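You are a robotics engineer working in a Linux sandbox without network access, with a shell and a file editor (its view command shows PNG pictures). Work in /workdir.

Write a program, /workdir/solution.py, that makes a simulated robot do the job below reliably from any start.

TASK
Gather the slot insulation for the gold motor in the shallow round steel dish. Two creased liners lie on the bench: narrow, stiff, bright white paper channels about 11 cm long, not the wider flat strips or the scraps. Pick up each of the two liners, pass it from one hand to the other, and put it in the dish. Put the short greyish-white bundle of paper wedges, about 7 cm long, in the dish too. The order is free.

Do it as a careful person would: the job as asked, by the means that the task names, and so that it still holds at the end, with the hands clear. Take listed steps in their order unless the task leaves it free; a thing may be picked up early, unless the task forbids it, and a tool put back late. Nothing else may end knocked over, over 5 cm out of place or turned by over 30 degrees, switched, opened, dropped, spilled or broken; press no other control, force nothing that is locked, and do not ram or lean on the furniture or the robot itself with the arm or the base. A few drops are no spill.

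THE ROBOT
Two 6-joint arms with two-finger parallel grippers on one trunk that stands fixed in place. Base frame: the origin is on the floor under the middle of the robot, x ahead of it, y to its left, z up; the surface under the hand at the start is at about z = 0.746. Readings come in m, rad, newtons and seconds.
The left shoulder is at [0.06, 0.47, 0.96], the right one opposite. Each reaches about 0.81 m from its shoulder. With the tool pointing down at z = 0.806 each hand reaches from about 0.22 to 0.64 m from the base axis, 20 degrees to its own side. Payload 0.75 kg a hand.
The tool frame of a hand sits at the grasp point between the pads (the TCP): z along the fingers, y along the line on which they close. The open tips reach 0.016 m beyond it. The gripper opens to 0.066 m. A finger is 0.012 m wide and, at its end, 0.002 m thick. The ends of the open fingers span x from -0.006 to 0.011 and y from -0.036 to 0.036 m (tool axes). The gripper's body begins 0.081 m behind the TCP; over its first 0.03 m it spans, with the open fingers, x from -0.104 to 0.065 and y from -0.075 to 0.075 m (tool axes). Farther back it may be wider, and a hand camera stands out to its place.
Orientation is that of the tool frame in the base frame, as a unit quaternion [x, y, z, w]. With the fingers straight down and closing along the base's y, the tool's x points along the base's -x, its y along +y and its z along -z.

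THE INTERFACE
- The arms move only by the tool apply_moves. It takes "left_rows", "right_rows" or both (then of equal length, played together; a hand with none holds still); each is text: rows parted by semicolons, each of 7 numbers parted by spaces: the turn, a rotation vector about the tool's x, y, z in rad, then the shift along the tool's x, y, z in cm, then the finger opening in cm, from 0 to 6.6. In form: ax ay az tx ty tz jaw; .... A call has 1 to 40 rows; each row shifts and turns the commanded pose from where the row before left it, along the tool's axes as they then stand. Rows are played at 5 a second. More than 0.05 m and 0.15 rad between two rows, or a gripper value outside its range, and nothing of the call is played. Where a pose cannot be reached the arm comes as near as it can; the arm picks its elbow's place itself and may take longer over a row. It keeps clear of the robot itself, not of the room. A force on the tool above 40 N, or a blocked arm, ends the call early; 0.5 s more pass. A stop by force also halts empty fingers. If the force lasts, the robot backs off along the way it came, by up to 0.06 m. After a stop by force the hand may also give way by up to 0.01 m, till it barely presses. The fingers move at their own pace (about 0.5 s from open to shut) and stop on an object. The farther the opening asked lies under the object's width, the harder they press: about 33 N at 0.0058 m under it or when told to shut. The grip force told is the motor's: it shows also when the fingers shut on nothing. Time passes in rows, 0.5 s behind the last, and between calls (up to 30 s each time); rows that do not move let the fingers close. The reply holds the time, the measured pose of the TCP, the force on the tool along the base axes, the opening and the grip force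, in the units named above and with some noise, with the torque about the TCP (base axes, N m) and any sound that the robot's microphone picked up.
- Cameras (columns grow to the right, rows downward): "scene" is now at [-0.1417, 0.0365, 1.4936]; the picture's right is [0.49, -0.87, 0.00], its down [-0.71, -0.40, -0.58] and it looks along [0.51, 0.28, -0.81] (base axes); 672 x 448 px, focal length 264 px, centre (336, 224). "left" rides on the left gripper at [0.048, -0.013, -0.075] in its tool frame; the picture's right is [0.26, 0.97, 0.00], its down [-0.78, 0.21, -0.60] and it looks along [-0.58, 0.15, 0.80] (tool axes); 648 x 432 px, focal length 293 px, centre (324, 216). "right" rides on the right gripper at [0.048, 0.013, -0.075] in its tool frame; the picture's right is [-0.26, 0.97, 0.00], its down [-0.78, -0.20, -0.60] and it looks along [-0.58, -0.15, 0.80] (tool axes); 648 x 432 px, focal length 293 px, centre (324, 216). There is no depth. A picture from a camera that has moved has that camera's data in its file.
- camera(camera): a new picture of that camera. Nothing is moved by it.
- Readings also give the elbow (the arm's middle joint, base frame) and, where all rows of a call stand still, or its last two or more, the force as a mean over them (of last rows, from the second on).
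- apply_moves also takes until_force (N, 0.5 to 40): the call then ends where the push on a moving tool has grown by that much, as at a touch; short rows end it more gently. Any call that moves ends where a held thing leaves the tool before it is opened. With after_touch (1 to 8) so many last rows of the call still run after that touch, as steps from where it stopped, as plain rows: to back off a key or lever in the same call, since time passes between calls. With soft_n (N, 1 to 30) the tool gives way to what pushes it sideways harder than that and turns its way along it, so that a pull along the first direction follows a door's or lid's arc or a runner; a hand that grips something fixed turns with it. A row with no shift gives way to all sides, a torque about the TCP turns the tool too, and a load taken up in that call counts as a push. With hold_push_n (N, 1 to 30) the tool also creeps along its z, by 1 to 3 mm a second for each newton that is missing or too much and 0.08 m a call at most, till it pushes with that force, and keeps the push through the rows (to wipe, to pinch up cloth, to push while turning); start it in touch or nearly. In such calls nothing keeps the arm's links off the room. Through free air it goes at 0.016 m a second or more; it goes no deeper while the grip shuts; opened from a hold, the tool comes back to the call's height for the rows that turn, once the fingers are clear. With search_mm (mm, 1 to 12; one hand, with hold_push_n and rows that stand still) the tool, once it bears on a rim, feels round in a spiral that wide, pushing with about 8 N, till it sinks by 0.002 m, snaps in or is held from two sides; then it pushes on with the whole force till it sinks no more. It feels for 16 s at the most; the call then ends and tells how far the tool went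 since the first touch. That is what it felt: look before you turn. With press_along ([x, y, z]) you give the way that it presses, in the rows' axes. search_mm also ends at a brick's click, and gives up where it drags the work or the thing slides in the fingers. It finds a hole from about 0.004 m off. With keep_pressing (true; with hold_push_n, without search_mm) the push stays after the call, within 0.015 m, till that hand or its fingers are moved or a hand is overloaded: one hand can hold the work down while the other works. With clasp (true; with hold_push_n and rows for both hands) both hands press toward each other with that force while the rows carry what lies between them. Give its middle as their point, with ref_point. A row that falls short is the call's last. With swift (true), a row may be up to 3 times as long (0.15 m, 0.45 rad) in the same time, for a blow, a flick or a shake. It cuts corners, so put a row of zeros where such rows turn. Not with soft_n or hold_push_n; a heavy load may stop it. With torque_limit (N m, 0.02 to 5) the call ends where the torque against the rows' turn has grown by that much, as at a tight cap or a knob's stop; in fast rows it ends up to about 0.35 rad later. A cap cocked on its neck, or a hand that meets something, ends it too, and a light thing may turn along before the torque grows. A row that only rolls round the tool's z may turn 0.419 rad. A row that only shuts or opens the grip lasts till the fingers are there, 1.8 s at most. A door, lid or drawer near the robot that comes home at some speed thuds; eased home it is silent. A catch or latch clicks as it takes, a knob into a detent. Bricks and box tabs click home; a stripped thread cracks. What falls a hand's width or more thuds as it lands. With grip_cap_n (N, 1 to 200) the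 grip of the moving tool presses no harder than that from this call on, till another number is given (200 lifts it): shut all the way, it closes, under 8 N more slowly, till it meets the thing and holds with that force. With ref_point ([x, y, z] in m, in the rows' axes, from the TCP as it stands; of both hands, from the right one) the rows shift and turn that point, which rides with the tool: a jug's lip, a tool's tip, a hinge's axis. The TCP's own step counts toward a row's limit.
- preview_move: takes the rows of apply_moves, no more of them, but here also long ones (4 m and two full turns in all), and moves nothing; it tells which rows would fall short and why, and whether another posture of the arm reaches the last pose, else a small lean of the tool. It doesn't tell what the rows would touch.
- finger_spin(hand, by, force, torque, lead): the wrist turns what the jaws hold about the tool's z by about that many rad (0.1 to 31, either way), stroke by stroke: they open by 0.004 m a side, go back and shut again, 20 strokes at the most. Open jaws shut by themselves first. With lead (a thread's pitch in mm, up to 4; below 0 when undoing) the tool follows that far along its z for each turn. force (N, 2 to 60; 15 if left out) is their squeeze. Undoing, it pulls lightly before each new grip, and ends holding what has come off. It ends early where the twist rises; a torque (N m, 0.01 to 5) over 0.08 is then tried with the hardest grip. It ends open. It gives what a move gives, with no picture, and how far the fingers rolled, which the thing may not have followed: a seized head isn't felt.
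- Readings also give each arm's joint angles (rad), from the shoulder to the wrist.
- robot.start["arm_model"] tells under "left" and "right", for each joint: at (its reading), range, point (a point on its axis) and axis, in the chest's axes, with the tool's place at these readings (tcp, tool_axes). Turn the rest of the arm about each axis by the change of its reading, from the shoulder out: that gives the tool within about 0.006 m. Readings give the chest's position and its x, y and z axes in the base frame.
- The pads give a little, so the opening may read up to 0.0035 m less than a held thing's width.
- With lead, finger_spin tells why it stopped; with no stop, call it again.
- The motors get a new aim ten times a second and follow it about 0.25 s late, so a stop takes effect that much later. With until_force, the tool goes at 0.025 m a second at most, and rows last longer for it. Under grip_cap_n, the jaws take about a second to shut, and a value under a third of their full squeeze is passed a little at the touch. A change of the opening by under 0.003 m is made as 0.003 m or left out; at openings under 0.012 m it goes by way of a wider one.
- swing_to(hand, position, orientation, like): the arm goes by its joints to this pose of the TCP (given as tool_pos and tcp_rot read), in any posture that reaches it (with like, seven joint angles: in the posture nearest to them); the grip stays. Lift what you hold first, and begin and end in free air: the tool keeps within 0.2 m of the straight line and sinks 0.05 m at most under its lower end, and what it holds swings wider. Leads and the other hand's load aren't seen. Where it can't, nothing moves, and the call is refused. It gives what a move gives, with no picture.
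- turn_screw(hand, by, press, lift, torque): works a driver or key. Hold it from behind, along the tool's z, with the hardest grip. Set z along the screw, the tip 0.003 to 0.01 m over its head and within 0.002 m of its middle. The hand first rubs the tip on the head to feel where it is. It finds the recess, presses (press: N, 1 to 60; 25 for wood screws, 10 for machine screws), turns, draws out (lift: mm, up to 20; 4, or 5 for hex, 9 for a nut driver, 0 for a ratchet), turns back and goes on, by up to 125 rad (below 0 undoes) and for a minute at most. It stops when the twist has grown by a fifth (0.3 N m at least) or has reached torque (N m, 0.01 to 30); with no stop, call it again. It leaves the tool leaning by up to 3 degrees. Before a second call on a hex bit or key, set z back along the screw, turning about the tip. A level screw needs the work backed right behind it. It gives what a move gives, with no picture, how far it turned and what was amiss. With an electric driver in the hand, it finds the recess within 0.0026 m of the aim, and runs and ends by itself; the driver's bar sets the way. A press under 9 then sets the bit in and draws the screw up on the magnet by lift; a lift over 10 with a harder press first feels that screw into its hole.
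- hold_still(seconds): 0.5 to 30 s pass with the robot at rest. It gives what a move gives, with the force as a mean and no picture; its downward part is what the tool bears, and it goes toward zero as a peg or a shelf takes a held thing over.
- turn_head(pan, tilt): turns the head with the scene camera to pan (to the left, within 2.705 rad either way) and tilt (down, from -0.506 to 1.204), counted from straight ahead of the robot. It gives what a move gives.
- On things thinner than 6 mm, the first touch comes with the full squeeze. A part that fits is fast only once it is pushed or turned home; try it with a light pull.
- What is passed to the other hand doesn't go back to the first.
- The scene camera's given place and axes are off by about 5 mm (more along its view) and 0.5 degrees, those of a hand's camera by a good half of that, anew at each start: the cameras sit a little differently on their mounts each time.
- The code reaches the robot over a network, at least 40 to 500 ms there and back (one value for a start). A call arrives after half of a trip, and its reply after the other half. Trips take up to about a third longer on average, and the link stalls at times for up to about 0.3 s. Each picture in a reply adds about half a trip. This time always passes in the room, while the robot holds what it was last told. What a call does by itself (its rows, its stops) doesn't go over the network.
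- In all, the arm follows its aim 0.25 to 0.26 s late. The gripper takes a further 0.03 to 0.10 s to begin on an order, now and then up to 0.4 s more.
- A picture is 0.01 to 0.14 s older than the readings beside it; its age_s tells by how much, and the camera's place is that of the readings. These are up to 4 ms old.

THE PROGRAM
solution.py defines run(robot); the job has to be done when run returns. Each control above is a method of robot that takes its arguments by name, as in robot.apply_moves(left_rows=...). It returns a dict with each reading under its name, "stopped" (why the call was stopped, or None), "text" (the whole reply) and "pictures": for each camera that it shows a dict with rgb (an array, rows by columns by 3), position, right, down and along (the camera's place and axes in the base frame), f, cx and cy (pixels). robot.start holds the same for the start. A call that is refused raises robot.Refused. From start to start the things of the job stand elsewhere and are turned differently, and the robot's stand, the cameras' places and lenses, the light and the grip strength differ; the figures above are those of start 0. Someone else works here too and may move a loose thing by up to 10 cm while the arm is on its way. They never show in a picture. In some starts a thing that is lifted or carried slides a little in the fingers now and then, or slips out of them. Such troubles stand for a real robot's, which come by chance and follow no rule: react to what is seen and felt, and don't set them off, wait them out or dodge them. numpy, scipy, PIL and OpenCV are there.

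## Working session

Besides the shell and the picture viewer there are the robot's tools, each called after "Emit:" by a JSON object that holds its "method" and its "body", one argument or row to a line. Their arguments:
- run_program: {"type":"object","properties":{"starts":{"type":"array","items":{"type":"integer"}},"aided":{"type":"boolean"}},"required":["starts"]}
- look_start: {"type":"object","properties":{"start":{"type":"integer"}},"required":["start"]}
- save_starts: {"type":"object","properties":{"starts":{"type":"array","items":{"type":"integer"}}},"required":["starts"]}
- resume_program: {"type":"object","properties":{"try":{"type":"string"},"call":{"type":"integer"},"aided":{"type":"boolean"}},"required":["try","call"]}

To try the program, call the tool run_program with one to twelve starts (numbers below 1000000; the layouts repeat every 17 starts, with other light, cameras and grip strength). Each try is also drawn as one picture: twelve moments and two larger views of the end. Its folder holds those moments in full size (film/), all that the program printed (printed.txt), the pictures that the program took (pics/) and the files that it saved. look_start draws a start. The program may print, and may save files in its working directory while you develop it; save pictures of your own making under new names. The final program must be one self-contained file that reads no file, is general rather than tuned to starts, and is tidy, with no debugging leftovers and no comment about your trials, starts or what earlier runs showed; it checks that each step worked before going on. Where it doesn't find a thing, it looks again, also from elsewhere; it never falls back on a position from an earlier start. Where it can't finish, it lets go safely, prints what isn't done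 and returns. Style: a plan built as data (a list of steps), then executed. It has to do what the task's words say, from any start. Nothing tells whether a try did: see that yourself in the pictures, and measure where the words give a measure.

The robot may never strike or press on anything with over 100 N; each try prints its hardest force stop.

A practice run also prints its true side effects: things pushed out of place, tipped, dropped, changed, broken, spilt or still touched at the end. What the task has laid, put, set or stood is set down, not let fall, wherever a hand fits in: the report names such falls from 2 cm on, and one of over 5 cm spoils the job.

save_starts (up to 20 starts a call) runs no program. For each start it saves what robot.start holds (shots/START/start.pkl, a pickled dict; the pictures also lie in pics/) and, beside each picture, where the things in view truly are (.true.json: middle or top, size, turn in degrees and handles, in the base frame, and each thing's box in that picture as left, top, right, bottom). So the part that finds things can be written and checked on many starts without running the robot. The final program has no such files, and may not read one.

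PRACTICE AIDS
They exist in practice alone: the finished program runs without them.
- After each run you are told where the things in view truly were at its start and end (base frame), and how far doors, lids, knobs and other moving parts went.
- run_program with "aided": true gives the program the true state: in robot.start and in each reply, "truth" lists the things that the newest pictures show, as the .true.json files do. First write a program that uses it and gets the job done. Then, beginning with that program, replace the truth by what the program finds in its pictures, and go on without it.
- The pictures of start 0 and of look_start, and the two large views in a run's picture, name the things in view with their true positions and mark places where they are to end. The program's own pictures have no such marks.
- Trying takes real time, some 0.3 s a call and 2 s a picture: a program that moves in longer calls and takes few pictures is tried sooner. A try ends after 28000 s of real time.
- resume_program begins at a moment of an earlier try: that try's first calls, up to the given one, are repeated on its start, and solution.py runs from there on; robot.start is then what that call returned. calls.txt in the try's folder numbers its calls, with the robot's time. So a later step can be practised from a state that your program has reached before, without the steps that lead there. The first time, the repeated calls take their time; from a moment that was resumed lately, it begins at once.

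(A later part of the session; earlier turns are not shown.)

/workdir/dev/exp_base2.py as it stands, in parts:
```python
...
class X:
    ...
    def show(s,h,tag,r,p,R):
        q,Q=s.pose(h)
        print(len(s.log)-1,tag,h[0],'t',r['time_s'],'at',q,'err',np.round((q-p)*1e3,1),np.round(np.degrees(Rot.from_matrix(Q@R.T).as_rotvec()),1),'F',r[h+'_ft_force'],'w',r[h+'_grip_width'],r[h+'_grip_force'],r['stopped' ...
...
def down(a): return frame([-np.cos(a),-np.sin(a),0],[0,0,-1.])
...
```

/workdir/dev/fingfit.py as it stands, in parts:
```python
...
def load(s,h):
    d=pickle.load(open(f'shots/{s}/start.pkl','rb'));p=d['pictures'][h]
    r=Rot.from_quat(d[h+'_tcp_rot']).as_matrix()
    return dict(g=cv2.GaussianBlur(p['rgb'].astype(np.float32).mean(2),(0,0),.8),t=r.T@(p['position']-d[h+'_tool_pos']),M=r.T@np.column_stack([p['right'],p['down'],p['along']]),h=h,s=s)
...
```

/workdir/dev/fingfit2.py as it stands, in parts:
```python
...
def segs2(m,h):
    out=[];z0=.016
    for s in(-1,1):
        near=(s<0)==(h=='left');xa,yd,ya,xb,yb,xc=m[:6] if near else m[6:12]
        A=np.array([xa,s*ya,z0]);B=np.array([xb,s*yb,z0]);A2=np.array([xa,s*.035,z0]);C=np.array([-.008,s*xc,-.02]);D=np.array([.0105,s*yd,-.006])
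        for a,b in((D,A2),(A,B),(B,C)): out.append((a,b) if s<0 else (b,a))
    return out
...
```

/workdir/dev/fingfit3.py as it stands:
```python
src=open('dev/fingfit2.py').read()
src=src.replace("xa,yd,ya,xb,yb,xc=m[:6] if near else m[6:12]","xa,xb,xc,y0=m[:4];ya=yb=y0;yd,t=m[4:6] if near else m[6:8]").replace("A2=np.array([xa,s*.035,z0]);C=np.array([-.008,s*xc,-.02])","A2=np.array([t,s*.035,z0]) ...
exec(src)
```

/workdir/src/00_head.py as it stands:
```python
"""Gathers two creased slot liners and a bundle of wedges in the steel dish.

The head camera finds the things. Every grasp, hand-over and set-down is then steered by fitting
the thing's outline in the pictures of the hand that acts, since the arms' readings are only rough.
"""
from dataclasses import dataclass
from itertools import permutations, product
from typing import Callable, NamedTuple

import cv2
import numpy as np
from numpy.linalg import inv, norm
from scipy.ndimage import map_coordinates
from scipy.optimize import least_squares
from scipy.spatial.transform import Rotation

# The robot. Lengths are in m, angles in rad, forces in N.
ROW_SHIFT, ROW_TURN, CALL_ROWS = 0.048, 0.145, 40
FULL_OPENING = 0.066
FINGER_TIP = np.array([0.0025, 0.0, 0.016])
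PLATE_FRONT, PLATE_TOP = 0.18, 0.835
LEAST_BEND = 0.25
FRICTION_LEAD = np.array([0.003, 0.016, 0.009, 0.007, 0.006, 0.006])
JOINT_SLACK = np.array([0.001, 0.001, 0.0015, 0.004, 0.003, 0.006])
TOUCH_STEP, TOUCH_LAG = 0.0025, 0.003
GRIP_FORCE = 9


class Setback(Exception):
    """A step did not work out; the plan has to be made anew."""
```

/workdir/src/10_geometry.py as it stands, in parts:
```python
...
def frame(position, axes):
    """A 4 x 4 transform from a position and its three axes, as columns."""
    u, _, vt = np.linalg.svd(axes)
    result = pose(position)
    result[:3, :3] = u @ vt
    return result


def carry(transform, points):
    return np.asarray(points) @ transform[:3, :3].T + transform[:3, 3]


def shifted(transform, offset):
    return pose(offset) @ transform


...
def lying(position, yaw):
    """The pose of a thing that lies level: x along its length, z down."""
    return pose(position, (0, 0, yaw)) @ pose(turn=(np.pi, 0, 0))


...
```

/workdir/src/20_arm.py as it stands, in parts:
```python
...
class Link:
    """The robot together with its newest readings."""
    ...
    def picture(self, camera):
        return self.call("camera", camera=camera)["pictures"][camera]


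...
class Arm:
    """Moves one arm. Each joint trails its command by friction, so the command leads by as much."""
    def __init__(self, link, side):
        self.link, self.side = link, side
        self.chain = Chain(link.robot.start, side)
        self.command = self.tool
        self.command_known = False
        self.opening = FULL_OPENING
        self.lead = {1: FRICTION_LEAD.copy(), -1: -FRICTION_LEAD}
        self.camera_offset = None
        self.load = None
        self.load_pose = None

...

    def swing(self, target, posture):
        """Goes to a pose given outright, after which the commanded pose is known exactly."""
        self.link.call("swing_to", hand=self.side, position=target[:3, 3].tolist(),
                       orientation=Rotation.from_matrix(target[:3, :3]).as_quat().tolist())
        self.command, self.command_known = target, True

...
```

Emit:
{"method": "run_program", "body": {
  "starts": [1,2,4,5,7,15],
  "aided": true
}}

```text
start 1: the program ran to its end; ended at 7 s after 6 calls; force stops 0; side effects: none; picture: runs/005_start1/film.png
truly, at the start (base frame, m): creased slot liner middle [0.387, 0.096, 0.746], turned -20.0 degrees; steel parts dish middle [0.531, -0.024, 0.763], turned -94.0 degrees; creased slot liner middle [0.292, -0.048, 0.746], turned -61.0 degrees; short wedge bundle middle [0.415, -0.241, 0.749], turned 83.0 degrees; open varnish can middle [0.547, -0.364, 0.827], turned 103.0 degrees; paper scrap middle [0.541, 0.111, 0.743], turned 83.0 degrees; paper scrap middle [0.585, -0.175, 0.743], turned 83.0 degrees; paper offcut middle [0.608, -0.149, 0.742], its own corners [[0.595, -0.142, 0.742], [0.595, -0.158, 0.742], [0.621, -0.157, 0.742], [0.62, -0.141, 0.742]], 100% lying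 open; red wire offcut middle [0.629, -0.233, 0.744], turned 83.0 degrees; white wire offcut middle [0.508, -0.481, 0.743], turned 83.0 degrees; paper scrap middle [0.586, 0.3, 0.743], turned 83.0 degrees; flat steel bar middle [0.569, -0.47, 0.747], turned 137.0 degrees
truly, at the end (base frame, m): creased slot liner middle [0.387, 0.096, 0.746], turned -20.0 degrees; steel parts dish middle [0.531, -0.024, 0.763], turned -94.0 degrees; creased slot liner middle [0.292, -0.048, 0.746], turned -61.0 degrees; short wedge bundle middle [0.415, -0.241, 0.749], turned 83.0 degrees; open varnish can middle [0.547, -0.364, 0.827], turned 103.0 degrees; flat liner blank middle [0.39, -0.605, 0.743], its own corners [[0.415, -0.552, 0.742], [0.381, -0.547, 0.742], [0.365, -0.658, 0.742], [0.398, -0.663, 0.742]], 100% lying open; white wire offcut middle [0.508, -0.481, 0.743], turned 83.0 degrees; wooden tamping stick middle [0.501, -0.615, 0.749], turned 68.0 degrees; flat steel bar middle [0.569, -0.47, 0.747], turned 137.0 degrees; flat liner blank middle [0.374, -0.739, 0.743], its own corners [[0.395, -0.684, 0.742], [0.361, -0.682, 0.742], [0.353, -0.794, 0.742], [0.387, -0.796, 0.742]], 100% lying open
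left [ 3.1 -0.8 -6.6] [  1.5 -27.7   3.1   2.1  -3.4   5.6]
left [ 2.3 -0.6 -6.4] [  0.8 -23.8   0.1   2.1  -2.4   4.9]
right [ 4.1  1.4 -7. ] [ -4.9 -26.8   1.   -0.1   3.8  -2.9]
right [ 3.7  1.  -7. ] [ -3.5 -26.8   1.   -0.1   1.8  -3.5]

start 2: the program ran to its end; ended at 7 s after 6 calls; force stops 0; side effects: none; picture: runs/005_start2/film.png
truly, at the start (base frame, m): creased slot liner middle [0.396, 0.18, 0.761], turned -52.0 degrees; steel parts dish middle [0.577, 0.087, 0.778], turned 102.0 degrees; creased slot liner middle [0.376, -0.127, 0.761], turned 63.0 degrees; short wedge bundle middle [0.477, -0.143, 0.764], turned 90.0 degrees; open varnish can middle [0.621, -0.25, 0.842], turned 110.0 degrees
truly, at the end (base frame, m): creased slot liner middle [0.396, 0.18, 0.761], turned -52.0 degrees; steel parts dish middle [0.577, 0.087, 0.778], turned 102.0 degrees; creased slot liner middle [0.376, -0.127, 0.761], turned 63.0 degrees; short wedge bundle middle [0.477, -0.143, 0.764], turned 90.0 degrees; flat liner blank middle [0.493, -0.508, 0.758], its own corners [[0.512, -0.452, 0.757], [0.478, -0.451, 0.757], [0.474, -0.563, 0.757], [0.508, -0.564, 0.757]], 100% lying open; flat liner blank middle [0.492, -0.643, 0.758], its own corners [[0.507, -0.586, 0.757], [0.473, -0.588, 0.757], [0.478, -0.699, 0.757], [0.512, -0.698, 0.757]], 100% lying open; wooden tamping stick middle [0.605, -0.505, 0.764], turned 74.0 degrees; white wire offcut middle [0.596, -0.37, 0.759], turned 90.0 degrees; open varnish can middle [0.621, -0.25, 0.842], turned 110.0 degrees
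left [ 2.7 -1.6 -7. ] [  8.5 -27.6   1.6  -3.7  -4.   10.4]
left [ 2.5 -0.1 -7.3] [  3.2 -26.9  -0.1  -3.9  -3.1   3. ]
right [ 3.3  0.6 -6.6] [ -5.1 -28.2   3.6   3.9  -3.3  -0.9]
right [ 2.2  0.2 -6.8] [ -3.7 -24.6  -0.5   4.   -2.9   0.5]

start 4: the program ran to its end; ended at 8 s after 6 calls; force stops 0; side effects: none; picture: runs/005_start4/film.png
truly, at the start (base frame, m): creased slot liner middle [0.241, 0.123, 0.745], turned -5.0 degrees; steel parts dish middle [0.473, 0.001, 0.762], turned 161.0 degrees; creased slot liner middle [0.238, -0.048, 0.745], turned 77.0 degrees; short wedge bundle middle [0.432, -0.173, 0.748], turned 91.0 degrees; open varnish can middle [0.58, -0.276, 0.826], turned 111.0 degrees; white wire offcut middle [0.558, -0.397, 0.742], turned 91.0 degrees; red wire offcut middle [0.643, -0.135, 0.743], turned 91.0 degrees; flat steel bar middle [0.617, -0.378, 0.746], turned 145.0 degrees; flat liner blank middle [0.458, -0.537, 0.741], its own corners [[0.476, -0.481, 0.741], [0.442, -0.481, 0.741], [0.44, -0.593, 0.741], [0.474, -0.593, 0.741]], 100% lying open; wooden tamping stick middle [0.57, -0.532, 0.748], turned 76.0 degrees; cotton tape bobbin middle [0.739, -0.39, 0.777], turned 51.0 degrees
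truly, at the end (base frame, m): creased slot liner middle [0.241, 0.123, 0.745], turned -5.0 degrees; steel parts dish middle [0.473, 0.001, 0.762], turned 161.0 degrees; creased slot liner middle [0.238, -0.048, 0.745], turned 77.0 degrees; short wedge bundle middle [0.432, -0.173, 0.748], turned 91.0 degrees; flat liner blank middle [0.458, -0.537, 0.741], its own corners [[0.476, -0.481, 0.741], [0.442, -0.481, 0.741], [0.44, -0.593, 0.741], [0.474, -0.593, 0.741]], 100% lying open; wooden tamping stick middle [0.57, -0.532, 0.748], turned 76.0 degrees; flat liner blank middle [0.461, -0.672, 0.741], its own corners [[0.474, -0.615, 0.741], [0.44, -0.618, 0.741], [0.448, -0.729, 0.741], [0.482, -0.727, 0.741]], 100% lying open; white wire offcut middle [0.558, -0.397, 0.742], turned 91.0 degrees; open varnish can middle [0.58, -0.276, 0.826], turned 111.0 degrees; flat steel bar middle [0.617, -0.378, 0.746], turned 145.0 degrees
left [ 4.4 -1.5 -7.2] [  3.9 -29.2   2.5   2.1   2.7   6. ]
left [ 3.9 -1.2 -7.5] [  2.9 -28.8   1.1   2.1   1.7   4.9]
right [ 4.3  1.2 -6.7] [ -2.9 -27.6   2.7  -2.1   2.9  -2.9]
right [ 3.8  0.4 -6.7] [  0.  -25.9   1.2  -2.    2.7  -2.1]

start 5: the program ran to its end; ended at 8 s after 6 calls; force stops 0; side effects: none; picture: runs/005_start5/film.png
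truly, at the start (base frame, m): creased slot liner middle [0.407, 0.019, 0.764], turned -64.0 degrees; steel parts dish middle [0.578, -0.018, 0.781], turned -92.0 degrees; creased slot liner middle [0.352, -0.142, 0.764], turned -137.0 degrees; short wedge bundle middle [0.563, -0.22, 0.767], turned 95.0 degrees
truly, at the end (base frame, m): creased slot liner middle [0.407, 0.019, 0.764], turned -64.0 degrees; steel parts dish middle [0.578, -0.018, 0.781], turned -92.0 degrees; creased slot liner middle [0.352, -0.142, 0.764], turned -137.0 degrees; short wedge bundle middle [0.563, -0.22, 0.767], turned 95.0 degrees; flat liner blank middle [0.61, -0.582, 0.761], its own corners [[0.624, -0.526, 0.76], [0.59, -0.527, 0.76], [0.595, -0.639, 0.76], [0.629, -0.638, 0.76]], 100% lying open
left [ 4.1 -1.6 -6.5] [  7.2 -24.4   0.5  -1.9   5.9   7.1]
left [ 3.6 -1.1 -6.9] [  5.4 -24.   -1.2  -1.9   5.2   5.3]
right [ 3.   0.7 -6.6] [ -3.9 -27.3   2.7   1.9  -3.4  -3.9]
right [ 2.9  0.4 -6.7] [ -1.4 -26.9   2.   -0.1  -3.1  -3.4]

start 7: the program ran to its end; ended at 7 s after 6 calls; force stops 0; side effects: none; picture: runs/005_start7/film.png
truly, at the start (base frame, m): creased slot liner middle [0.32, -0.091, 0.745], turned -97.0 degrees; steel parts dish middle [0.505, -0.304, 0.762], turned 118.0 degrees; creased slot liner middle [0.25, -0.297, 0.745], turned -60.0 degrees; short wedge bundle middle [0.262, -0.417, 0.748], turned 48.0 degrees; open varnish can middle [0.296, -0.594, 0.827], turned 68.0 degrees; paper scrap middle [0.438, -0.463, 0.742], turned 48.0 degrees; paper offcut middle [0.471, -0.455, 0.742], its own corners [[0.465, -0.442, 0.742], [0.456, -0.455, 0.742], [0.477, -0.469, 0.742], [0.486, -0.456, 0.742]], 100%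 lying open; red wire offcut middle [0.44, -0.536, 0.743], turned 48.0 degrees; flat steel bar middle [0.252, -0.693, 0.747], turned 101.0 degrees
truly, at the end (base frame, m): creased slot liner middle [0.32, -0.091, 0.745], turned -97.0 degrees; steel parts dish middle [0.505, -0.304, 0.762], turned 118.0 degrees; creased slot liner middle [0.25, -0.297, 0.745], turned -60.0 degrees; short wedge bundle middle [0.262, -0.417, 0.748], turned 48.0 degrees; open varnish can middle [0.296, -0.594, 0.827], turned 68.0 degrees; paper scrap middle [0.438, -0.463, 0.742], turned 48.0 degrees; red wire offcut middle [0.44, -0.536, 0.743], turned 48.0 degrees; paper offcut middle [0.471, -0.455, 0.742], its own corners [[0.465, -0.442, 0.742], [0.456, -0.455, 0.742], [0.477, -0.469, 0.742], [0.486, -0.456, 0.742]], 100% lying open; flat steel bar middle [0.252, -0.693, 0.747], turned 101.0 degrees; cotton tape bobbin middle [0.333, -0.786, 0.778], turned 7.0 degrees
left [ 2.9 -0.9 -6.6] [  4.6 -26.9   2.4  -1.8  -3.4   6.6]
left [ 2.5 -0.6 -6.9] [  3.6 -25.6   0.1  -1.9  -2.5   5.5]
right [ 2.7  0.8 -5.3] [ -2.9 -25.1   5.   -0.   -5.9  -0.9]
right [ 1.7 -0.  -5.7] [ -0.  -21.8   0.6   0.   -4.8   2. ]

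start 15: the program ran to its end; ended at 7 s after 6 calls; force stops 0; side effects: none; picture: runs/005_start15/film.png
truly, at the start (base frame, m): creased slot liner middle [0.39, 0.185, 0.744], turned -120.0 degrees; steel parts dish middle [0.499, 0.003, 0.761], turned -26.0 degrees; creased slot liner middle [0.355, -0.057, 0.744], turned -160.0 degrees; short wedge bundle middle [0.47, -0.162, 0.747], turned 94.0 degrees; open varnish can middle [0.623, -0.257, 0.825], turned 114.0 degrees; paper scrap middle [0.624, -0.065, 0.741], turned 94.0 degrees; paper offcut middle [0.641, -0.035, 0.741], its own corners [[0.627, -0.03, 0.74], [0.631, -0.046, 0.74], [0.656, -0.04, 0.74], [0.652, -0.025, 0.74]], 100% lying open; red wire offcut middle [0.679, -0.113, 0.742], turned 94.0 degrees; white wire offcut middle [0.607, -0.379, 0.742], turned 94.0 degrees; flat steel bar middle [0.665, -0.357, 0.746], turned 148.0 degrees; flat liner blank middle [0.515, -0.524, 0.741], its own corners [[0.53, -0.468, 0.74], [0.496, -0.469, 0.74], [0.5, -0.581, 0.74], [0.534, -0.58, 0.74]], 100% lying open
truly, at the end (base frame, m): creased slot liner middle [0.39, 0.185, 0.744], turned -120.0 degrees; steel parts dish middle [0.499, 0.003, 0.761], turned -26.0 degrees; creased slot liner middle [0.355, -0.057, 0.744], turned -160.0 degrees; short wedge bundle middle [0.47, -0.162, 0.747], turned 94.0 degrees; flat liner blank middle [0.515, -0.524, 0.741], its own corners [[0.53, -0.468, 0.74], [0.496, -0.469, 0.74], [0.5, -0.581, 0.74], [0.534, -0.58, 0.74]], 100% lying open; flat liner blank middle [0.525, -0.659, 0.741], its own corners [[0.535, -0.601, 0.74], [0.501, -0.606, 0.74], [0.516, -0.717, 0.74], [0.549, -0.712, 0.74]], 100% lying open; wooden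 tamping stick middle [0.627, -0.513, 0.747], turned 79.0 degrees; white wire offcut middle [0.607, -0.379, 0.742], turned 94.0 degrees; open varnish can middle [0.623, -0.257, 0.825], turned 114.0 degrees
left [ 2.9 -1.  -6.1] [  5.1 -24.3   1.7  -1.9  -1.4   7. ]
left [ 2.8 -0.6 -6.1] [  3.7 -24.    1.4  -1.9  -1.4   5.6]
right [ 4.4  0.6 -6.6] [ -2.1 -25.3   1.   -0.    6.3  -0.1]
right [ 3.6  0.4 -6.4] [ -1.4 -22.7  -0.7  -0.    5.4  -1.4]
```

```bash
cd /workdir; python3 -c "
import cv2,glob,numpy as np
a=[cv2.imread(sorted(glob.glob(f'runs/005_start{s}/pics/*scene.png'))[-1])[30:310] for s in (1,2,4,5,7,15)]
cv2.imwrite('pics/v.png',np.vstack([np.hstack(a[i:i+2]) for i in (0,2,4)]))"
sed -i 's/^exec(src)/src=src.replace("[.006,.04,.033,-.006,.033,.033]*2","[.007,-.003,-.009,.0334,.048,.007,.048,.007,0,0,0,0]")\nexec(src)/' dev/fingfit3.py; python3 dev/fingfit3.py | tail -3
```

```text
[ 7.   -2.61 -9.24 33.48 48.27  7.49 49.96  7.47  0.    0.    0.    0.  ] 0.9860908735759422
[-0.03  0.28 -0.03] [0.03 0.74 0.03] [2.06 2.27 2.77] [4.63 5.82 7.06]
[-2.46 -0.38  2.38] [-2.3  -1.22  2.71]
```

View /workdir/pics/v.png

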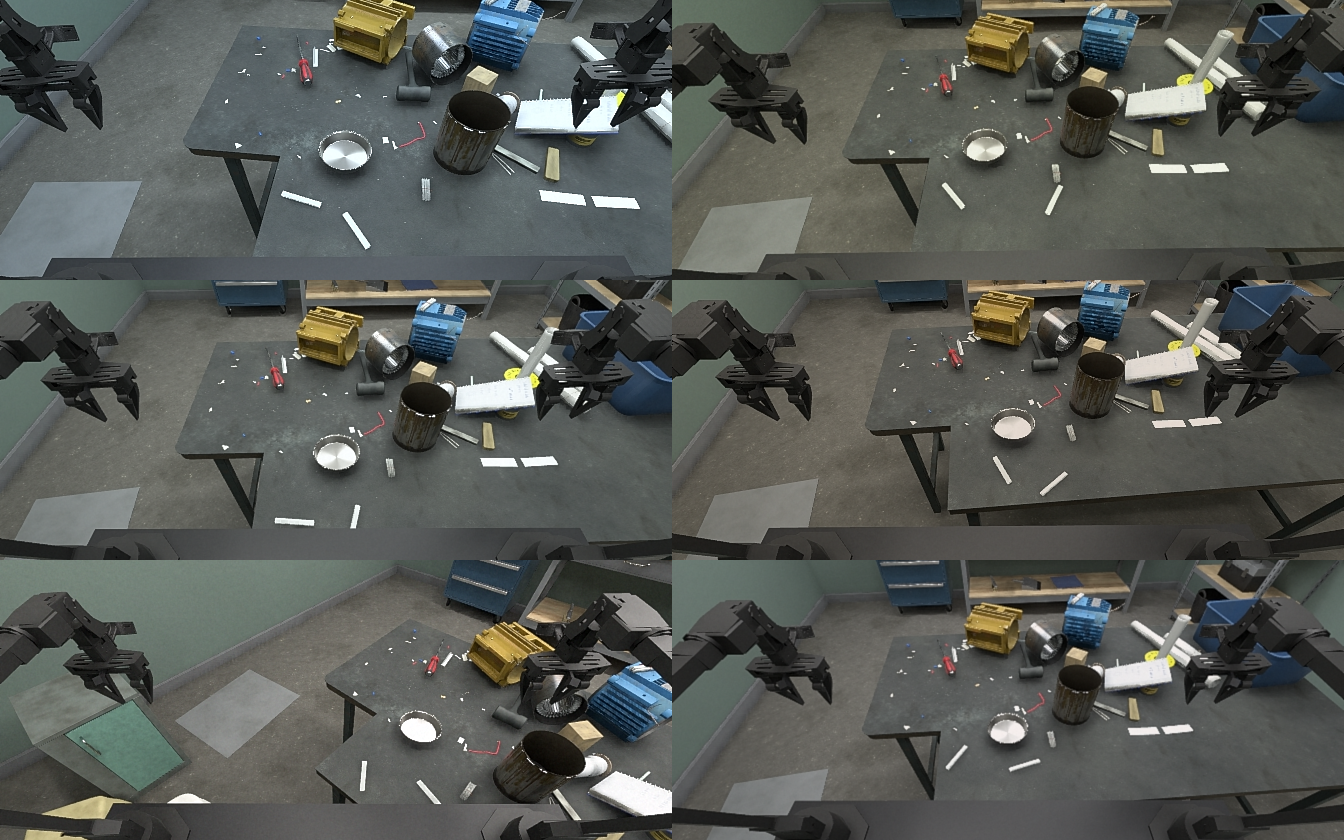

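```bash
cd /workdir; cat >> dev/fingfit3.py <<'E'
src=src.replace("yd,t=m[4:6] if near else m[6:8]","yd,t=m[4:6]").replace("D=np.array([.0105,","D=np.array([m[7],")
exec(src); print(np.sqrt(np.mean(r.fun[:-15]**2)),np.median(abs(r.fun)))
E
python3 dev/fingfit3.py | tail -4
cat > src/30_shapes.py <<'E'
# ---------------------------------------------------------------- shapes

class Bar:
    """A pale prism, with its length along x and its middle as origin."""

    def __init__(self, name, size, bevel, roughness):
        self.name, self.half, self.roughness = name, np.array(size) / 2, roughness
        _, y, z = self.half
        quarter = np.array([(y, z - bevel[1]), (y - bevel[0], z)])
        self.section = np.vstack([quarter, quarter[::-1] * (-1, 1), -quarter, quarter[::-1] * (1, -1)])
        self.points = np.array(list(product(np.linspace(-1, 1, 9), (-1, 0, 1), (-1, 1)))) * self.half

    def outline(self, eye):
        """Points and tangents on the edges that show from `eye`, and the part that each belongs to."""
        edges = np.roll(self.section, -1, axis=0) - self.section
        facing = ((eye[1:] - self.section) * edges[:, ::-1] * (1, -1)).sum(axis=1) > 0
        first = np.argmax(facing & ~np.roll(facing, 1))
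        ring = self.section[(first + np.arange(9)) % 8]
        front, back = ring[:facing.sum() + 1], ring[facing.sum():]
        end = self.half[0] if eye[0] > 0 else -self.half[0]
        along = np.linspace(-0.9, 0.9, 16) * end
        parts = [(np.c_[along, np.tile(limb, (16, 1))], np.tile((1.0, 0, 0), (16, 1))) for limb in front[[0, -1]]]
        for x, chain in [(-end, front), (end, front)] + [(end, back)] * int(abs(eye[0]) > self.half[0]):
            run = np.r_[0, np.cumsum(norm(np.diff(chain, axis=0), axis=1))]
            at = np.linspace(0.25, 0.75, 6) * run[-1]
            points = np.c_[np.full(6, x), np.interp(at, run, chain[:, 0]), np.interp(at, run, chain[:, 1])]
            parts.append((points, np.tile(points[-1] - points[0], (6, 1))))
        points, tangents = map(np.vstack, zip(*parts))
        return points, tangents, np.minimum(np.arange(len(points)) // 16, 2)


class Dish:
    """The dish, with the middle of its floor as origin and z down."""

    name, roughness = "dish", 1.5
    floor_radius, rim_radius, depth, floor_height = 0.066, 0.074, 0.039, 0.003

    def outline(self, eye):
        angles = np.linspace(0, 2 * np.pi, 60, endpoint=False)
        ring = np.c_[np.cos(angles), np.sin(angles), np.zeros(60)]
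        tangents = np.cross((0, 0, 1), ring)
        floor = ring * self.floor_radius
        through_rim = floor + (eye - floor) * self.depth / -eye[2]
        shows = norm(through_rim[:, :2], axis=1) < self.rim_radius - 0.007
        points = np.vstack([ring * self.rim_radius - (0, 0, self.depth - 0.001), floor[shows]])
        return points, np.vstack([tangents, tangents[shows]]), (np.arange(len(points)) >= 60).astype(int)

    def wall_distance(self, points):
        height = np.clip(-points[:, 2], 0, self.depth)
        radius = self.floor_radius + (self.rim_radius - 0.002 - self.floor_radius) * height / self.depth
        return np.hypot(norm(points[:, :2], axis=1) - radius, points[:, 2] + height) - 0.001


LINER = Bar("liner", (0.112, 0.015, 0.0074), bevel=(0.002, 0.0012), roughness=1.0)
BUNDLE = Bar("wedge bundle", (0.068, 0.021, 0.014), bevel=(0.002, 0.003), roughness=2.5)
DISH = Dish()
CAN_RADIUS, CAN_HEIGHT = 0.079, 0.17


def finger_points(opening, heights=(0, 0.01, 0.02, 0.03, 0.04, 0.05, 0.06, 0.08)):
    """Corners of the two fingers' cross-sections at some heights over their tips, in the tool frame."""
    return np.array([[FINGER_TIP + (edge * (0.0051 + 0.185 * h), side * (opening / 2 + thick), -h)
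                      for h in heights for edge in (-1, 1) for thick in (0, min(0.002 + 0.55 * h, 0.03))]
                     for side in (-1, 1)])


def finger_edges(opening):
    """Points and tangents on the edges of the two finger tips as their own camera sees them."""
    points, tangents = [], []
    for side in (-1, 1):
        corners = np.array([(0.0116, 0.0135, -0.006), (0.0075, 0.002, 0.016), (0.0075, 0.0005, 0.016),
                            (-0.0026, 0.0005, 0.016), (-0.0092, 0.0005, -0.02)])
        corners[:, 1] = side * (corners[:, 1] + opening / 2)
        for a, b in corners[[(0, 1), (2, 3), (3, 4)]]:
            points.append(a + np.linspace(0.15, 0.85, 10)[:, None] * (b - a))
            tangents.append(np.tile((b - a) * side, (10, 1)))
    return np.vstack(points), np.vstack(tangents)


E
cat > src/40_vision.py <<'E'
# ---------------------------------------------------------------- seeing

def sample(image, pixels):
    return map_coordinates(image, [pixels[..., 1], pixels[..., 0]], order=1, mode="nearest")


class View:
    """One picture. Its camera sits at `mount` on `anchor`, which for a hand is the tool as read."""

    def __init__(self, picture, arm=None):
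        self.rgb = np.asarray(picture["rgb"], np.float32)
        self.focal = picture["f"]
        self.centre = np.array([picture["cx"], picture["cy"]]) - 0.5
        self.anchor, self.mount = camera_pose(picture), np.eye(4)
        self.grey = cv2.GaussianBlur(self.rgb.mean(axis=2), (0, 0), 0.8 if arm else 0.5)
        hidden = np.zeros(self.grey.shape, np.uint8)
        if arm:
            self.anchor = self.anchor @ inv(arm.mount)
            self.mount = shifted(arm.mount, arm.mount_error)
            self.grey = cv2.morphologyEx(self.grey, cv2.MORPH_CLOSE, disc(2))
            for finger in finger_points(arm.width):
                hull = cv2.convexHull(self.project(finger, self.mount).round().astype(np.int32))
                cv2.fillConvexPoly(hidden, hull, 1)
            hidden = cv2.dilate(hidden, disc(5))
        cv2.rectangle(hidden, (0, 0), hidden.shape[::-1], 1, 5)
        self.shown = 1.0 - hidden.astype(np.float32)

    @property
    def camera(self):
        return self.anchor @ self.mount

    def project(self, points, camera):
        seen = carry(inv(camera), points)
        return seen[..., :2] / np.maximum(seen[..., 2:], 1e-3) * self.focal + self.centre

    def edge_lines(self, points, tangents, camera):
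        """Where edge points lie in the picture, and the edges' normals there."""
        pixels = self.project(points, camera)
        along = self.project(points + tangents * 1e-4, camera) - pixels
        return pixels, along[:, ::-1] * (-1, 1) / (norm(along, axis=1, keepdims=True) + 1e-12)

    def slopes(self, blur):
        smooth = cv2.GaussianBlur(self.grey, (0, 0), blur)
        return np.dstack(np.gradient(smooth)[::-1]) * blur * np.sqrt(2 * np.pi)

    def snap(self, pixels, normals, reach):
        """The best edge within `reach` of each pixel that brightens along the normal, and how steep it is."""
        offsets = np.arange(-reach, reach + 0.01, 0.25)
        line = pixels[:, None] + offsets[:, None] * normals[:, None]
        rise = sample(self.grey, line + normals[:, None]) - sample(self.grey, line - normals[:, None])
        best = (rise * (1 - 0.3 * (offsets / max(reach, 6)) ** 2)).argmax(axis=1)
        rows = np.arange(len(pixels))
        return line[rows, best], rise[rows, best] * (np.abs(offsets[best]) < reach - 0.1)


def disc(radius):
    return cv2.getStructuringElement(cv2.MORPH_ELLIPSE, (2 * radius + 1,) * 2)


def slide(slopes, pixels, normals, parts, reach):
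    """Slides an outline over a picture's slopes. Gives the shifts and how well all parts match at each."""
    reach = int(reach) // 2 * 2 + 2
    height, width = slopes.shape[:2]
    padded = np.pad(slopes, ((2 * reach + 1,) * 2, (2 * reach + 1,) * 2, (0, 0)))
    corners = np.clip(pixels, -reach - 1, (width + reach, height + reach)).round().astype(int) + reach + 1
    scores = np.zeros((parts.max() + 1, reach + 1, reach + 1), np.float32)
    for (u, v), normal, part in zip(corners, normals.astype(np.float32), parts):
        rise = padded[v:v + 2 * reach + 1:2, u:u + 2 * reach + 1:2] @ normal
        scores[part] += np.tanh(rise / 50) / np.count_nonzero(parts == part)
    steps = np.arange(-reach, reach + 1, 2)
    return np.dstack(np.meshgrid(steps, steps)).reshape(-1, 2), np.sqrt(scores.clip(0.01)).mean(axis=0).ravel()


def measure_mount(view, arm):
    """How far a hand's camera sits from its given place, from its own finger tips; None if they don't show."""
    points, tangents = finger_edges(arm.width)
    slopes, trials = view.slopes(2.0), []
    for ahead in np.arange(-0.009, 0.0091, 0.003):
        pixels, normals = view.edge_lines(points, tangents, arm.mount @ pose((0, 0, ahead)))
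        shifts, scores = slide(slopes, pixels, normals, np.arange(len(points)) // 10, 32)
        trials.append((scores.max(), pixels + shifts[scores.argmax()], normals))
    _, pixels, normals = max(trials, key=lambda trial: trial[0])
    error = np.zeros(3)
    for reach in (5, 3, 2):
        found, rise = view.snap(pixels, normals, reach)

        def misses(offset):
            off = ((view.project(points, shifted(arm.mount, offset)) - found) * normals).sum(axis=1)
            return np.r_[off[rise > EDGE_RISE], offset / 0.004]

        error = least_squares(misses, error, loss="cauchy", x_scale=0.001).x
        pixels, normals = view.edge_lines(points, tangents, shifted(arm.mount, error))
    fits = (rise > EDGE_RISE) & (np.abs(((pixels - found) * normals).sum(axis=1)) < 1.2)
    return error if fits.reshape(2, -1).mean(axis=1).min() > 0.7 else None


class Match(NamedTuple):
    """Points of a shape, and the edges in a view that they should lie on."""
    view: View
    points: np.ndarray
    pixels: np.ndarray
    normals: np.ndarray


class Track:
    """A resting thing, followed through the views of one camera.

    The state holds the thing's shift and turn from the guess, the turn of the true tool from the
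    read one, the thing's stretch in length and girth, and the play of the tool in each view.
    """

    def __init__(self, shape, guess, shift_doubt, turn_doubt, skew_doubt=0.05):
        self.shape, self.guess, self.matches = shape, guess, []
        self.doubt = np.r_[shift_doubt, turn_doubt, [skew_doubt] * 3, np.array([0.01, 0.03]) * shape.roughness]
        self.state = np.zeros(len(self.doubt))

    def pose_in(self, state):
        return shifted(self.guess @ pose(turn=state[3:6]), state[:3])

    @property
    def pose(self):
        return self.pose_in(self.state)

    @property
    def skew(self):
        return pose(turn=self.state[6:9])

    def eye(self, state, view, index):
        """The camera of a view in the thing's frame."""
        return inv(self.pose_in(state)) @ view.anchor @ pose(state[11 + 3 * index:][:3], state[6:9]) @ view.mount

    def sized(self, state, points):
        return points * (1 + state[[9, 9, 10] if self.shape is DISH else [9, 10, 10]])

    def expect(self, state, view):
        eye = self.eye(state, view, len(self.matches))
        points, tangents, parts = self.shape.outline(eye[:3, 3])
        pixels, normals = view.edge_lines(self.sized(state, points), tangents, eye)
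        normals *= np.sign(((pixels.mean(axis=0) - pixels) * normals).sum(axis=1, keepdims=True))
        return Match(view, points, pixels, normals), parts

    def misses(self, state, match, index):
        pixels = match.view.project(self.sized(state, match.points), self.eye(state, match.view, index))
        return ((pixels - match.pixels) * match.normals).sum(axis=1) / self.shape.roughness

    def solve(self, state, doubt, matches):
        def terms(trial):
            off = np.concatenate([self.misses(trial, match, index) for index, match in enumerate(matches)])
            return np.r_[0.8 * np.sign(off) * np.sqrt(np.log1p(off * off)), trial / doubt]

        return least_squares(terms, state, x_scale=doubt, max_nfev=15, ftol=1e-3).x

    def candidates(self, state, view, reach, swing):
        """The likeliest places of the outline, within `reach` and `swing` of where it is expected."""
        ray = self.pose[:3, 3] - view.camera[:3, 3]
        pixel_reach = min(reach / norm(ray) * view.focal, 150)
        slopes, found = view.slopes(2.0) * view.shown[..., None], []
        for ahead, turn in product(spread(min(reach, 0.025) / norm(ray), 0.035), spread(swing, 0.045)):
            trial = state.copy()
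            trial[:3] += ray * ahead
            trial[5] += turn
            match, parts = self.expect(trial, view)
            shifts, scores = slide(slopes, match.pixels, match.normals, parts, pixel_reach)
            scores -= 0.04 * (norm(shifts, axis=1) / pixel_reach) ** 2
            found.append((scores.max(), trial, match._replace(pixels=match.pixels + shifts[scores.argmax()])))
        return [entry[1:] for entry in sorted(found, key=lambda entry: -entry[0])[:4]]

    def refine(self, state, doubt, match):
        """Draws an outline onto the picture's edges. Gives the share of it that they bear out."""
        view = match.view
        for reach in (6, 4, 3, 2 + self.shape.roughness / 2):
            found, rise = view.snap(match.pixels, match.normals, reach)
            shown = sample(view.shown, match.pixels) > 0.5
            good = shown & (rise > EDGE_RISE)
            if good.sum() < 12:
                return 0.0, state, None
            kept = Match(view, match.points[good], found[good], match.normals[good])
            state = self.solve(state, doubt, self.matches + [kept])
            match = self.expect(state, view)[0]
        off = self.misses(state, kept, len(self.matches))
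        borne = np.tanh(rise[good] / (1.5 * EDGE_RISE)) / (1 + (off / 1.5) ** 4)
        return borne.sum() / max(shown.sum(), 24), state, kept

    def add(self, view, reach, swing=0.0):
        """Looks for the thing in one more view; tells whether it is there."""
        state, doubt = np.r_[self.state, 0, 0, 0], np.r_[self.doubt, [TOOL_PLAY] * 3]
        fits = [self.refine(trial, doubt, match) for trial, match in self.candidates(state, view, reach, swing)]
        support, state, match = max(fits, key=lambda fit: fit[0] - 0.003 * norm(fit[1] / doubt) ** 2)
        self.trace = (view, support, state, doubt, len(self.matches))  #DEV
        if support < LEAST_SUPPORT or np.abs(state / doubt).max() > 4.5:
            return False
        self.state, self.doubt = state, doubt
        self.matches.append(match)
        return True


def spread(reach, step):
    """Values from -reach to reach, no more than `step` apart."""
    return np.linspace(-reach, reach, 2 * int(np.ceil(reach / step)) + 1)


class Patch(NamedTuple):
    """A pale patch on the bench, as seen from above."""
    centre: np.ndarray
    yaw: float
    length: float
    width: float
    contrast: float
    level: float
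    tint: float
    cut_end: int


def pale_patches(view, height):
    """The patches in the plane at `height` that stand out pale from the bench around them."""
    cell = 0.0015
    x, y = np.meshgrid(np.arange(0.12, 0.82, cell), np.arange(-0.7, 0.7, cell))
    plane = np.dstack([x, y, np.full_like(x, height)])
    eye = view.camera[:3, 3]
    pixels = view.project(plane, view.camera).clip(-9999, 9999).astype(np.float32)
    rgb = cv2.GaussianBlur(cv2.remap(view.rgb, pixels, None, cv2.INTER_LINEAR), (0, 0), 0.9)
    shown = cv2.remap(view.shown, pixels, None, cv2.INTER_LINEAR) > 0.5
    shown &= x + (eye[0] - x) * (PLATE_TOP - height) / (eye[2] - height) > PLATE_FRONT + 0.01
    if not shown.any():
        return []
    grey = rgb.mean(axis=2) * shown
    patches = []
    for threshold in np.arange(60, 240, 8):
        _, labels, boxes, _ = cv2.connectedComponentsWithStats((grey > threshold).astype(np.uint8))
        areas = boxes[:, 4] * cell ** 2
        for label in np.flatnonzero((areas > 0.0003) & (areas < 0.022)):
            left, top, wide, tall, _ = boxes[label]
            box = np.s_[max(top - 8, 0):top + tall + 8, max(left - 8, 0):left + wide + 8]
            mask = (labels[box] == label).astype(np.uint8)
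            inside, border = mask > 0, cv2.dilate(mask, disc(3)) > 0
            around = (cv2.dilate(mask, disc(7)) > 0) & ~border & shown[box]
            if around.sum() < 20:
                continue
            level, ground = np.percentile(grey[box][inside], 70), np.median(grey[box][around])
            halfway = abs((threshold - ground) / max(level - ground, 1) - 0.5)
            if halfway > 0.25 or level < 1.25 * ground:
                continue
            spots = plane[box][inside]
            centre = spots.mean(axis=0)
            variances, axes = np.linalg.eigh(np.cov(spots[:, :2].T))
            width, length = np.sqrt(12 * variances.clip(1e-9))
            if areas[label] < 0.8 * width * length:
                continue
            colour = rgb[box][inside].mean(axis=0) / (rgb[box][around].mean(axis=0) + 1)
            cut = plane[box][border & ~shown[box]]
            cut_end = int(np.sign((cut.mean(axis=0) - centre)[:2] @ axes[:, 1])) if len(cut) else 0
            patches.append((halfway, Patch(centre, np.arctan2(axes[1, 1], axes[0, 1]), length, width, level / ground,
                                           level, np.ptp(colour) / colour.mean(), cut_end)))
    distinct = []
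    for _, patch in sorted(patches, key=lambda entry: entry[0]):
        if all(norm(patch.centre - other.centre) > 0.012 or patch.width > 2 * other.width for other in distinct):
            distinct.append(patch)
    return distinct


def bars_among(patches, shape):
    """Poses of the patches that look like a shape, the likeliest first."""
    found = []
    length, width = 2 * shape.half[:2]
    for patch in patches:
        missing = max(length - patch.length, 0) if patch.cut_end else 0
        odd = [(patch.length + missing - length - shape.half[2]) / 0.006, (patch.width - width - 0.002) / 0.003,
               patch.tint / 0.07, missing / length / 0.25]
        if shape is LINER:
            odd.append(min(patch.contrast - 2.0, 0) / 0.2)
        if norm(odd) < 3.2:
            found.append((norm(odd), lying(patch.centre, patch.yaw) @ pose((patch.cut_end * missing / 2, 0, 0))))
    return [place for _, place in sorted(found, key=lambda entry: entry[0])]


def dish_among(patches, view, bench):
    """The pose of the dish, from a round pale patch with a rim around it; None if there is none."""
    for patch in sorted(patches, key=lambda patch: abs(patch.length - 0.115) + abs(patch.width - 0.1)):
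        if 0.07 < patch.length < 0.16 and patch.width > 0.5 * patch.length and patch.tint < 0.25:
            guess = lying((*patch.centre[:2], bench + DISH.floor_height), 0)
            track = Track(DISH, guess, (0.03, 0.03, 0.004), (0.02, 0.02, 0.001), skew_doubt=0.002)
            if track.add(view, 0.04):
                return track.pose
    return None


def find_can(view, bench):
    """Where the tall can stands, from its dark mouth over a brown wall; None if it doesn't show."""
    grid = np.array(list(product(np.arange(0.2, 0.9, 0.008), np.arange(-0.75, 0.75, 0.008), [bench])))
    toward = view.camera[:3, 3] - grid
    facing = np.arctan2(toward[:, 1], toward[:, 0])[:, None]

    def ring(image, radius, height, span):
        angles = facing + np.linspace(-span, span, 16)
        points = grid[:, None] + np.dstack([radius * np.cos(angles), radius * np.sin(angles), height + 0 * angles])
        return sample(image, view.project(points, view.camera))

    logs = np.log(cv2.GaussianBlur(view.rgb, (0, 0), 1.0) + 8)
    light, warmth = logs.mean(axis=2), logs[..., 0] - logs[..., 2]
    warmth = (warmth - np.median(warmth)).clip(-0.1, 0.25)
    dark = (np.median(light) - light).clip(-0.3, 0.7)
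    mouth = sum(ring(dark, share * CAN_RADIUS, CAN_HEIGHT, 3).mean(axis=1) for share in (0.4, 0.8)) / 2
    wall = sum(ring(2 * warmth + dark.clip(None, 0.2), CAN_RADIUS, height, 1.2).mean(axis=1)
               for height in (0.02, 0.08, 0.14)) / 3
    behind = ring(dark, -1.2 * CAN_RADIUS, CAN_HEIGHT, 1.6).mean(axis=1)
    score = mouth + wall - 0.5 * behind.clip(0)
    find_can.score = score.max()  #DEV
    return grid[score.argmax()] if score.max() > 0.6 else None


E
python3 - <<'E'
import re
p='src/20_arm.py';s=open(p).read()
s=s.replace("""        self.camera_offset = None
""","""        self.mount = inv(self.tool) @ camera_pose(link.robot.start["pictures"][side])
        self.mount_error, self.mount_measured = np.zeros(3), False
""").replace("def swing(self, target, posture):","def swing(self, target):")
open(p,'w').write(s)
p='src/10_geometry.py';s=open(p).read()
s=s.replace("def carry(",'''def camera_pose(picture):
    return frame(picture["position"], np.column_stack([picture[axis] for axis in ("right", "down", "along")]))


def carry(''')
open(p,'w').write(s)
p='src/00_head.py';s=open(p).read()
s=s.replace("GRIP_FORCE = 9\n","""GRIP_FORCE = 9
TOOL_PLAY = 0.001

# The pictures: the least rise over two pixels at an edge, and the share of an outline that has to show.
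EDGE_RISE, LEAST_SUPPORT = 8, 0.55
""")
open(p,'w').write(s)
E
cat > dev/lib.py <<'E'
import glob,pickle,json,sys,time
exec(''.join(open(f).read() for f in sorted(glob.glob('/workdir/src/*.py'))))
np.set_printoptions(precision=1,suppress=True,linewidth=200)
class FakeRobot:
    Refused=RuntimeError
    def __init__(s,start): s.start=start
def overlay(tr,text=''):
    view,support,state,doubt,n=tr.trace
    im=view.rgb[...,::-1].astype(np.uint8).copy(); im[...,0]=np.where(view.shown<.5,np.minimum(im[...,0].astype(int)+50,255),im[...,0])
    ms=tr.matches;tr.matches=ms[:n];m,_=tr.expect(state,view);tr.matches=ms
    for u in m.pixels.clip(-999,999): cv2.circle(im,tuple((u*16).round().astype(int)),14,(0,0,255),-1,cv2.LINE_AA,4)
    cv2.putText(im,f'{text} {support:.2f}',(5,im.shape[0]-8),0,.6,(0,255,255),1); return im
def tile(ims,f,cols=3,sc=.66):
    ims=[cv2.resize(i,(int(648*sc),int(432*sc)),interpolation=cv2.INTER_AREA) for i in ims]; ims+=[ims[0]*0]*(-len(ims)%cols)
    cv2.imwrite(f,np.vstack([np.hstack(ims[i:i+cols]) for i in range(0,len(ims),cols)]))
E
cat > dev/t_survey.py <<'E'
from lib import *
items=[(f'shot{s}',pickle.load(open(f'shots/{s}/start.pkl','rb'))['pictures']['scene'],json.load(open(f'shots/{s}/pics/000_scene.true.json'))['things']) for s in range(17)]
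for f in sorted(glob.glob('runs/005*/log.pkl')):
    r=pickle.load(open(f,'rb'))[-1][2];items.append((f[5:16],r['pictures']['scene'],r['truth']))
for n,p,tr in items:
    t0=time.time();v=View(p);P=pale_patches(v,.756);o=[n]
    def err(x,name):
        c=[np.array(t['centre'][:2]) for t in tr if name in t['name']]
        return 'none' if x is None else round(min([norm(x[:2]-k) for k in c],default=9)*1e3)
    o+=['L',[err(b[:3,3],'creased') for b in bars_among(P,LINER)],'B',[err(b[:3,3],'bundle') for b in bars_among(P,BUNDLE)]]
    d=dish_among(P,v,.75);o+=['D',err(None if d is None else d[:3,3],'dish'),'C',err(find_can(v,.75),'can'),round(float(find_can.score),2),round(time.time()-t0,1)]
    o+=[f'({q.length*1e3:.0f} {q.width*1e3:.0f} {q.contrast:.1f} {q.tint:.2f} {q.cut_end})' for q in P if min(err(q.centre,'creased'),err(q.centre,'bundle'))<35]
    print(*o)
for s in range(17):
    st=pickle.load(open(f'shots/{s}/start.pkl','rb'));o=[]
    for h in('left','right'):
        a=Arm(Link(FakeRobot(st)),h);e=measure_mount(View(st['pictures'][h],a),a);o.append(None if e is None else e*1e3)
    print(s,*o,end=' | ')
E
PYTHONPATH=dev python3 dev/t_survey.py
```

```text
[-0.03  0.28 -0.03] [0.03 0.74 0.03] [2.06 2.27 2.77] [4.63 5.82 7.06]
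[-2.46 -0.38  2.38] [-2.3  -1.22  2.71]
[ 5.98 -4.03 -9.91 11.1   7.18  1.61 33.11 14.44 -4.14  0.78  1.55  1.59 -9.88 -6.45] 10.834512738424177
0.9790578874648657 0.5176534970842253Traceback (most recent call last):
  File "/workdir/dev/t_survey.py", line 1, in <module>
    from lib import *
  File "/workdir/dev/lib.py", line 2, in <module>
    exec(''.join(open(f).read() for f in sorted(glob.glob('/workdir/src/*.py'))))
    ~~~~^^^^^^^^^^^^^^^^^^^^^^^^^^^^^^^^^^^^^^^^^^^^^^^^^^^^^^^^^^^^^^^^^^^^^^^^^
  File "<string>", line 10, in <module>
ModuleNotFoundError: No module named 'cv2'
```

```bash
cd /workdir; python3 dev/fingfit3.py | tail -5; python3 dev/t_survey.py
```

```text
[ 7.   -2.61 -9.24 33.48 48.27  7.49 49.96  7.47  0.    0.    0.    0.  ] 0.9860908735759422
[-0.03  0.28 -0.03] [0.03 0.74 0.03] [2.06 2.27 2.77] [4.63 5.82 7.06]
[-2.46 -0.38  2.38] [-2.3  -1.22  2.71]
[ 5.98 -4.03 -9.91 11.1   7.18  1.61 33.11 14.44 -4.14  0.78  1.55  1.59 -9.88 -6.45] 10.834512738424177
0.9790578874648657 0.5176534970842253
shot0 L [3, 4, 458] B [424] D 3 C 8 0.95 0.5 (112 18 2.5 0.01 0) (56 21 2.4 0.02 0) (115 15 2.9 0.02 0)
shot1 L [7, 10] B [3] D 7 C 11 1.18 0.5 (111 17 2.7 0.06 0) (111 16 2.7 0.05 0) (71 21 2.2 0.05 0)
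shot2 L [11, 15] B [19, 430, 343] D 11 C 12 1.04 0.5 (71 22 2.2 0.02 0) (115 17 2.7 0.04 0) (118 16 2.8 0.04 0) (35 21 2.3 0.02 0)
shot3 L [3, 6] B [8] D 7 C 181 0.87 0.5 (115 14 3.0 0.05 0) (68 21 2.4 0.03 0) (116 15 2.8 0.03 0)
shot4 L [9, 507, 6, 582] B [9, 402, 216, 472] D 11 C 30 1.02 0.5 (107 10 2.6 0.02 -1) (55 15 2.8 0.02 1) (68 21 2.2 0.03 0)
shot5 L [8, 9] B [17, 896, 307] D 13 C 9000 0.74 0.5 (115 17 2.7 0.02 0) (77 22 2.3 0.01 0) (118 14 2.8 0.03 0)
shot6 L [6, 8, 119] B [313, 3] D 5 C 615 0.82 0.5 (57 21 2.3 0.02 0) (115 15 2.8 0.03 0) (113 16 2.8 0.03 0)
shot7 L [6, 9, 103] B [5, 137, 418] D 8 C 9 1.14 0.4 (70 18 2.6 0.02 1) (64 20 2.2 0.01 1) (113 16 2.7 0.02 0) (36 18 2.4 0.01 0)
shot8 L [6, 6, 101] B [252, 129, 13, 315] D 11 C 80 0.83 0.5 (62 21 2.3 0.02 0) (115 15 2.7 0.03 0) (116 16 2.8 0.03 0)
shot9 L [5, 2] B [315] D 1 C 284 0.92 0.5 (114 15 2.7 0.05 0) (55 20 2.5 0.04 0) (87 15 2.7 0.04 1)
shot10 L [9, 8, 486] B [8] D 9 C 27 1.03 0.6 (112 15 3.1 0.02 0) (113 15 2.9 0.01 0) (71 21 2.4 0.02 0)
shot11 L [6, 5] B [9] D 8 C 95 0.89 0.5 (59 24 2.5 0.03 0) (116 14 2.6 0.03 0) (117 16 2.7 0.03 0)
shot12 L [5, 5] B [11] D 5 C 11 1.18 0.5 (113 17 2.6 0.02 0) (113 14 2.7 0.04 0) (64 22 2.4 0.03 0)
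shot13 L [21, 20, 527, 680] B [30] D 25 C 71 0.88 0.5 (114 14 2.9 0.03 0) (116 15 2.6 0.05 0) (64 22 2.3 0.03 0)
shot14 L [4, 3, 547] B [4] D 422 C 168 0.81 0.5 (66 21 2.3 0.03 0) (115 14 2.9 0.04 0) (88 14 2.7 0.03 1) (27 16 2.5 0.01 0)
shot15 L [8, 6, 447] B [247, 1] D 8 C 593 0.83 0.5 (113 15 2.8 0.02 0) (113 15 2.8 0.02 0) (59 22 2.4 0.02 0)
shot16 L [5, 1, 557] B [4] D 2 C 186 0.89 0.5 (112 18 2.7 0.02 0) (112 14 2.8 0.02 0) (71 21 2.4 0.02 0) (30 18 2.4 0.01 0)
005_start1/ L [7, 4, 526] B [1] D 3 C 4 1.21 0.6 (112 16 2.6 0.08 0) (112 17 2.7 0.09 0) (71 21 2.3 0.05 0)
005_start15 L [8, 6, 448] B [4] D 6 C 15 1.19 0.5 (113 16 2.7 0.03 0) (72 22 2.1 0.02 0) (113 15 2.6 0.02 0)
005_start2/ L [13, 14] B [15, 339] D 9 C 20 1.23 0.5 (116 17 2.7 0.03 0) (118 16 2.8 0.04 0) (74 22 2.2 0.02 0) (31 21 2.5 0.02 0)
005_start4/ L [10, 7, 504] B [7, 217] D 13 C 21 1.18 0.5 (107 10 2.6 0.03 -1) (55 15 2.6 0.03 1) (65 22 2.3 0.03 0)
005_start5/ L [6, 8, 518] B [14] D 12 C 9000 1.24 0.5 (117 14 2.6 0.03 0) (116 17 2.6 0.02 0) (74 23 2.4 0.01 0)
005_start7/ L [11, 11, 104, 529] B [8, 135, 416] D 11 C 9 1.2 0.5 (114 16 2.7 0.02 0) (69 19 2.6 0.01 1) (55 21 2.2 0.01 1)
0 [-2.2 -0.5  2.2] [-2.1 -1.2  2.6] | 1 None None | 2 None [-2.4  0.2 -2.9] | 3 None [-0.1  4.3 -0.4] | 4 None [0.4 0.2 0.5] | 5 None [ 0.5  0.8 -0.8] | 6 None [-2.2 -0.1  2.7] | 7 [ 4.3 -6.  -0.5] [ 1.5 -0.5  0. ] | 8 None [1.3 2.8 1.8] | 9 None None | 10 [-1.8 -4.9  2.3] [ 0.8  3.  -5.1] | 11 None [2.  5.7 1.1] | 12 [-4.3  2.5  1.1] None | 13 None None | 14 None [0.9 1.4 0.8] | 15 None None | 16 None [ 2.2 -1.9 -3.2] | 
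```

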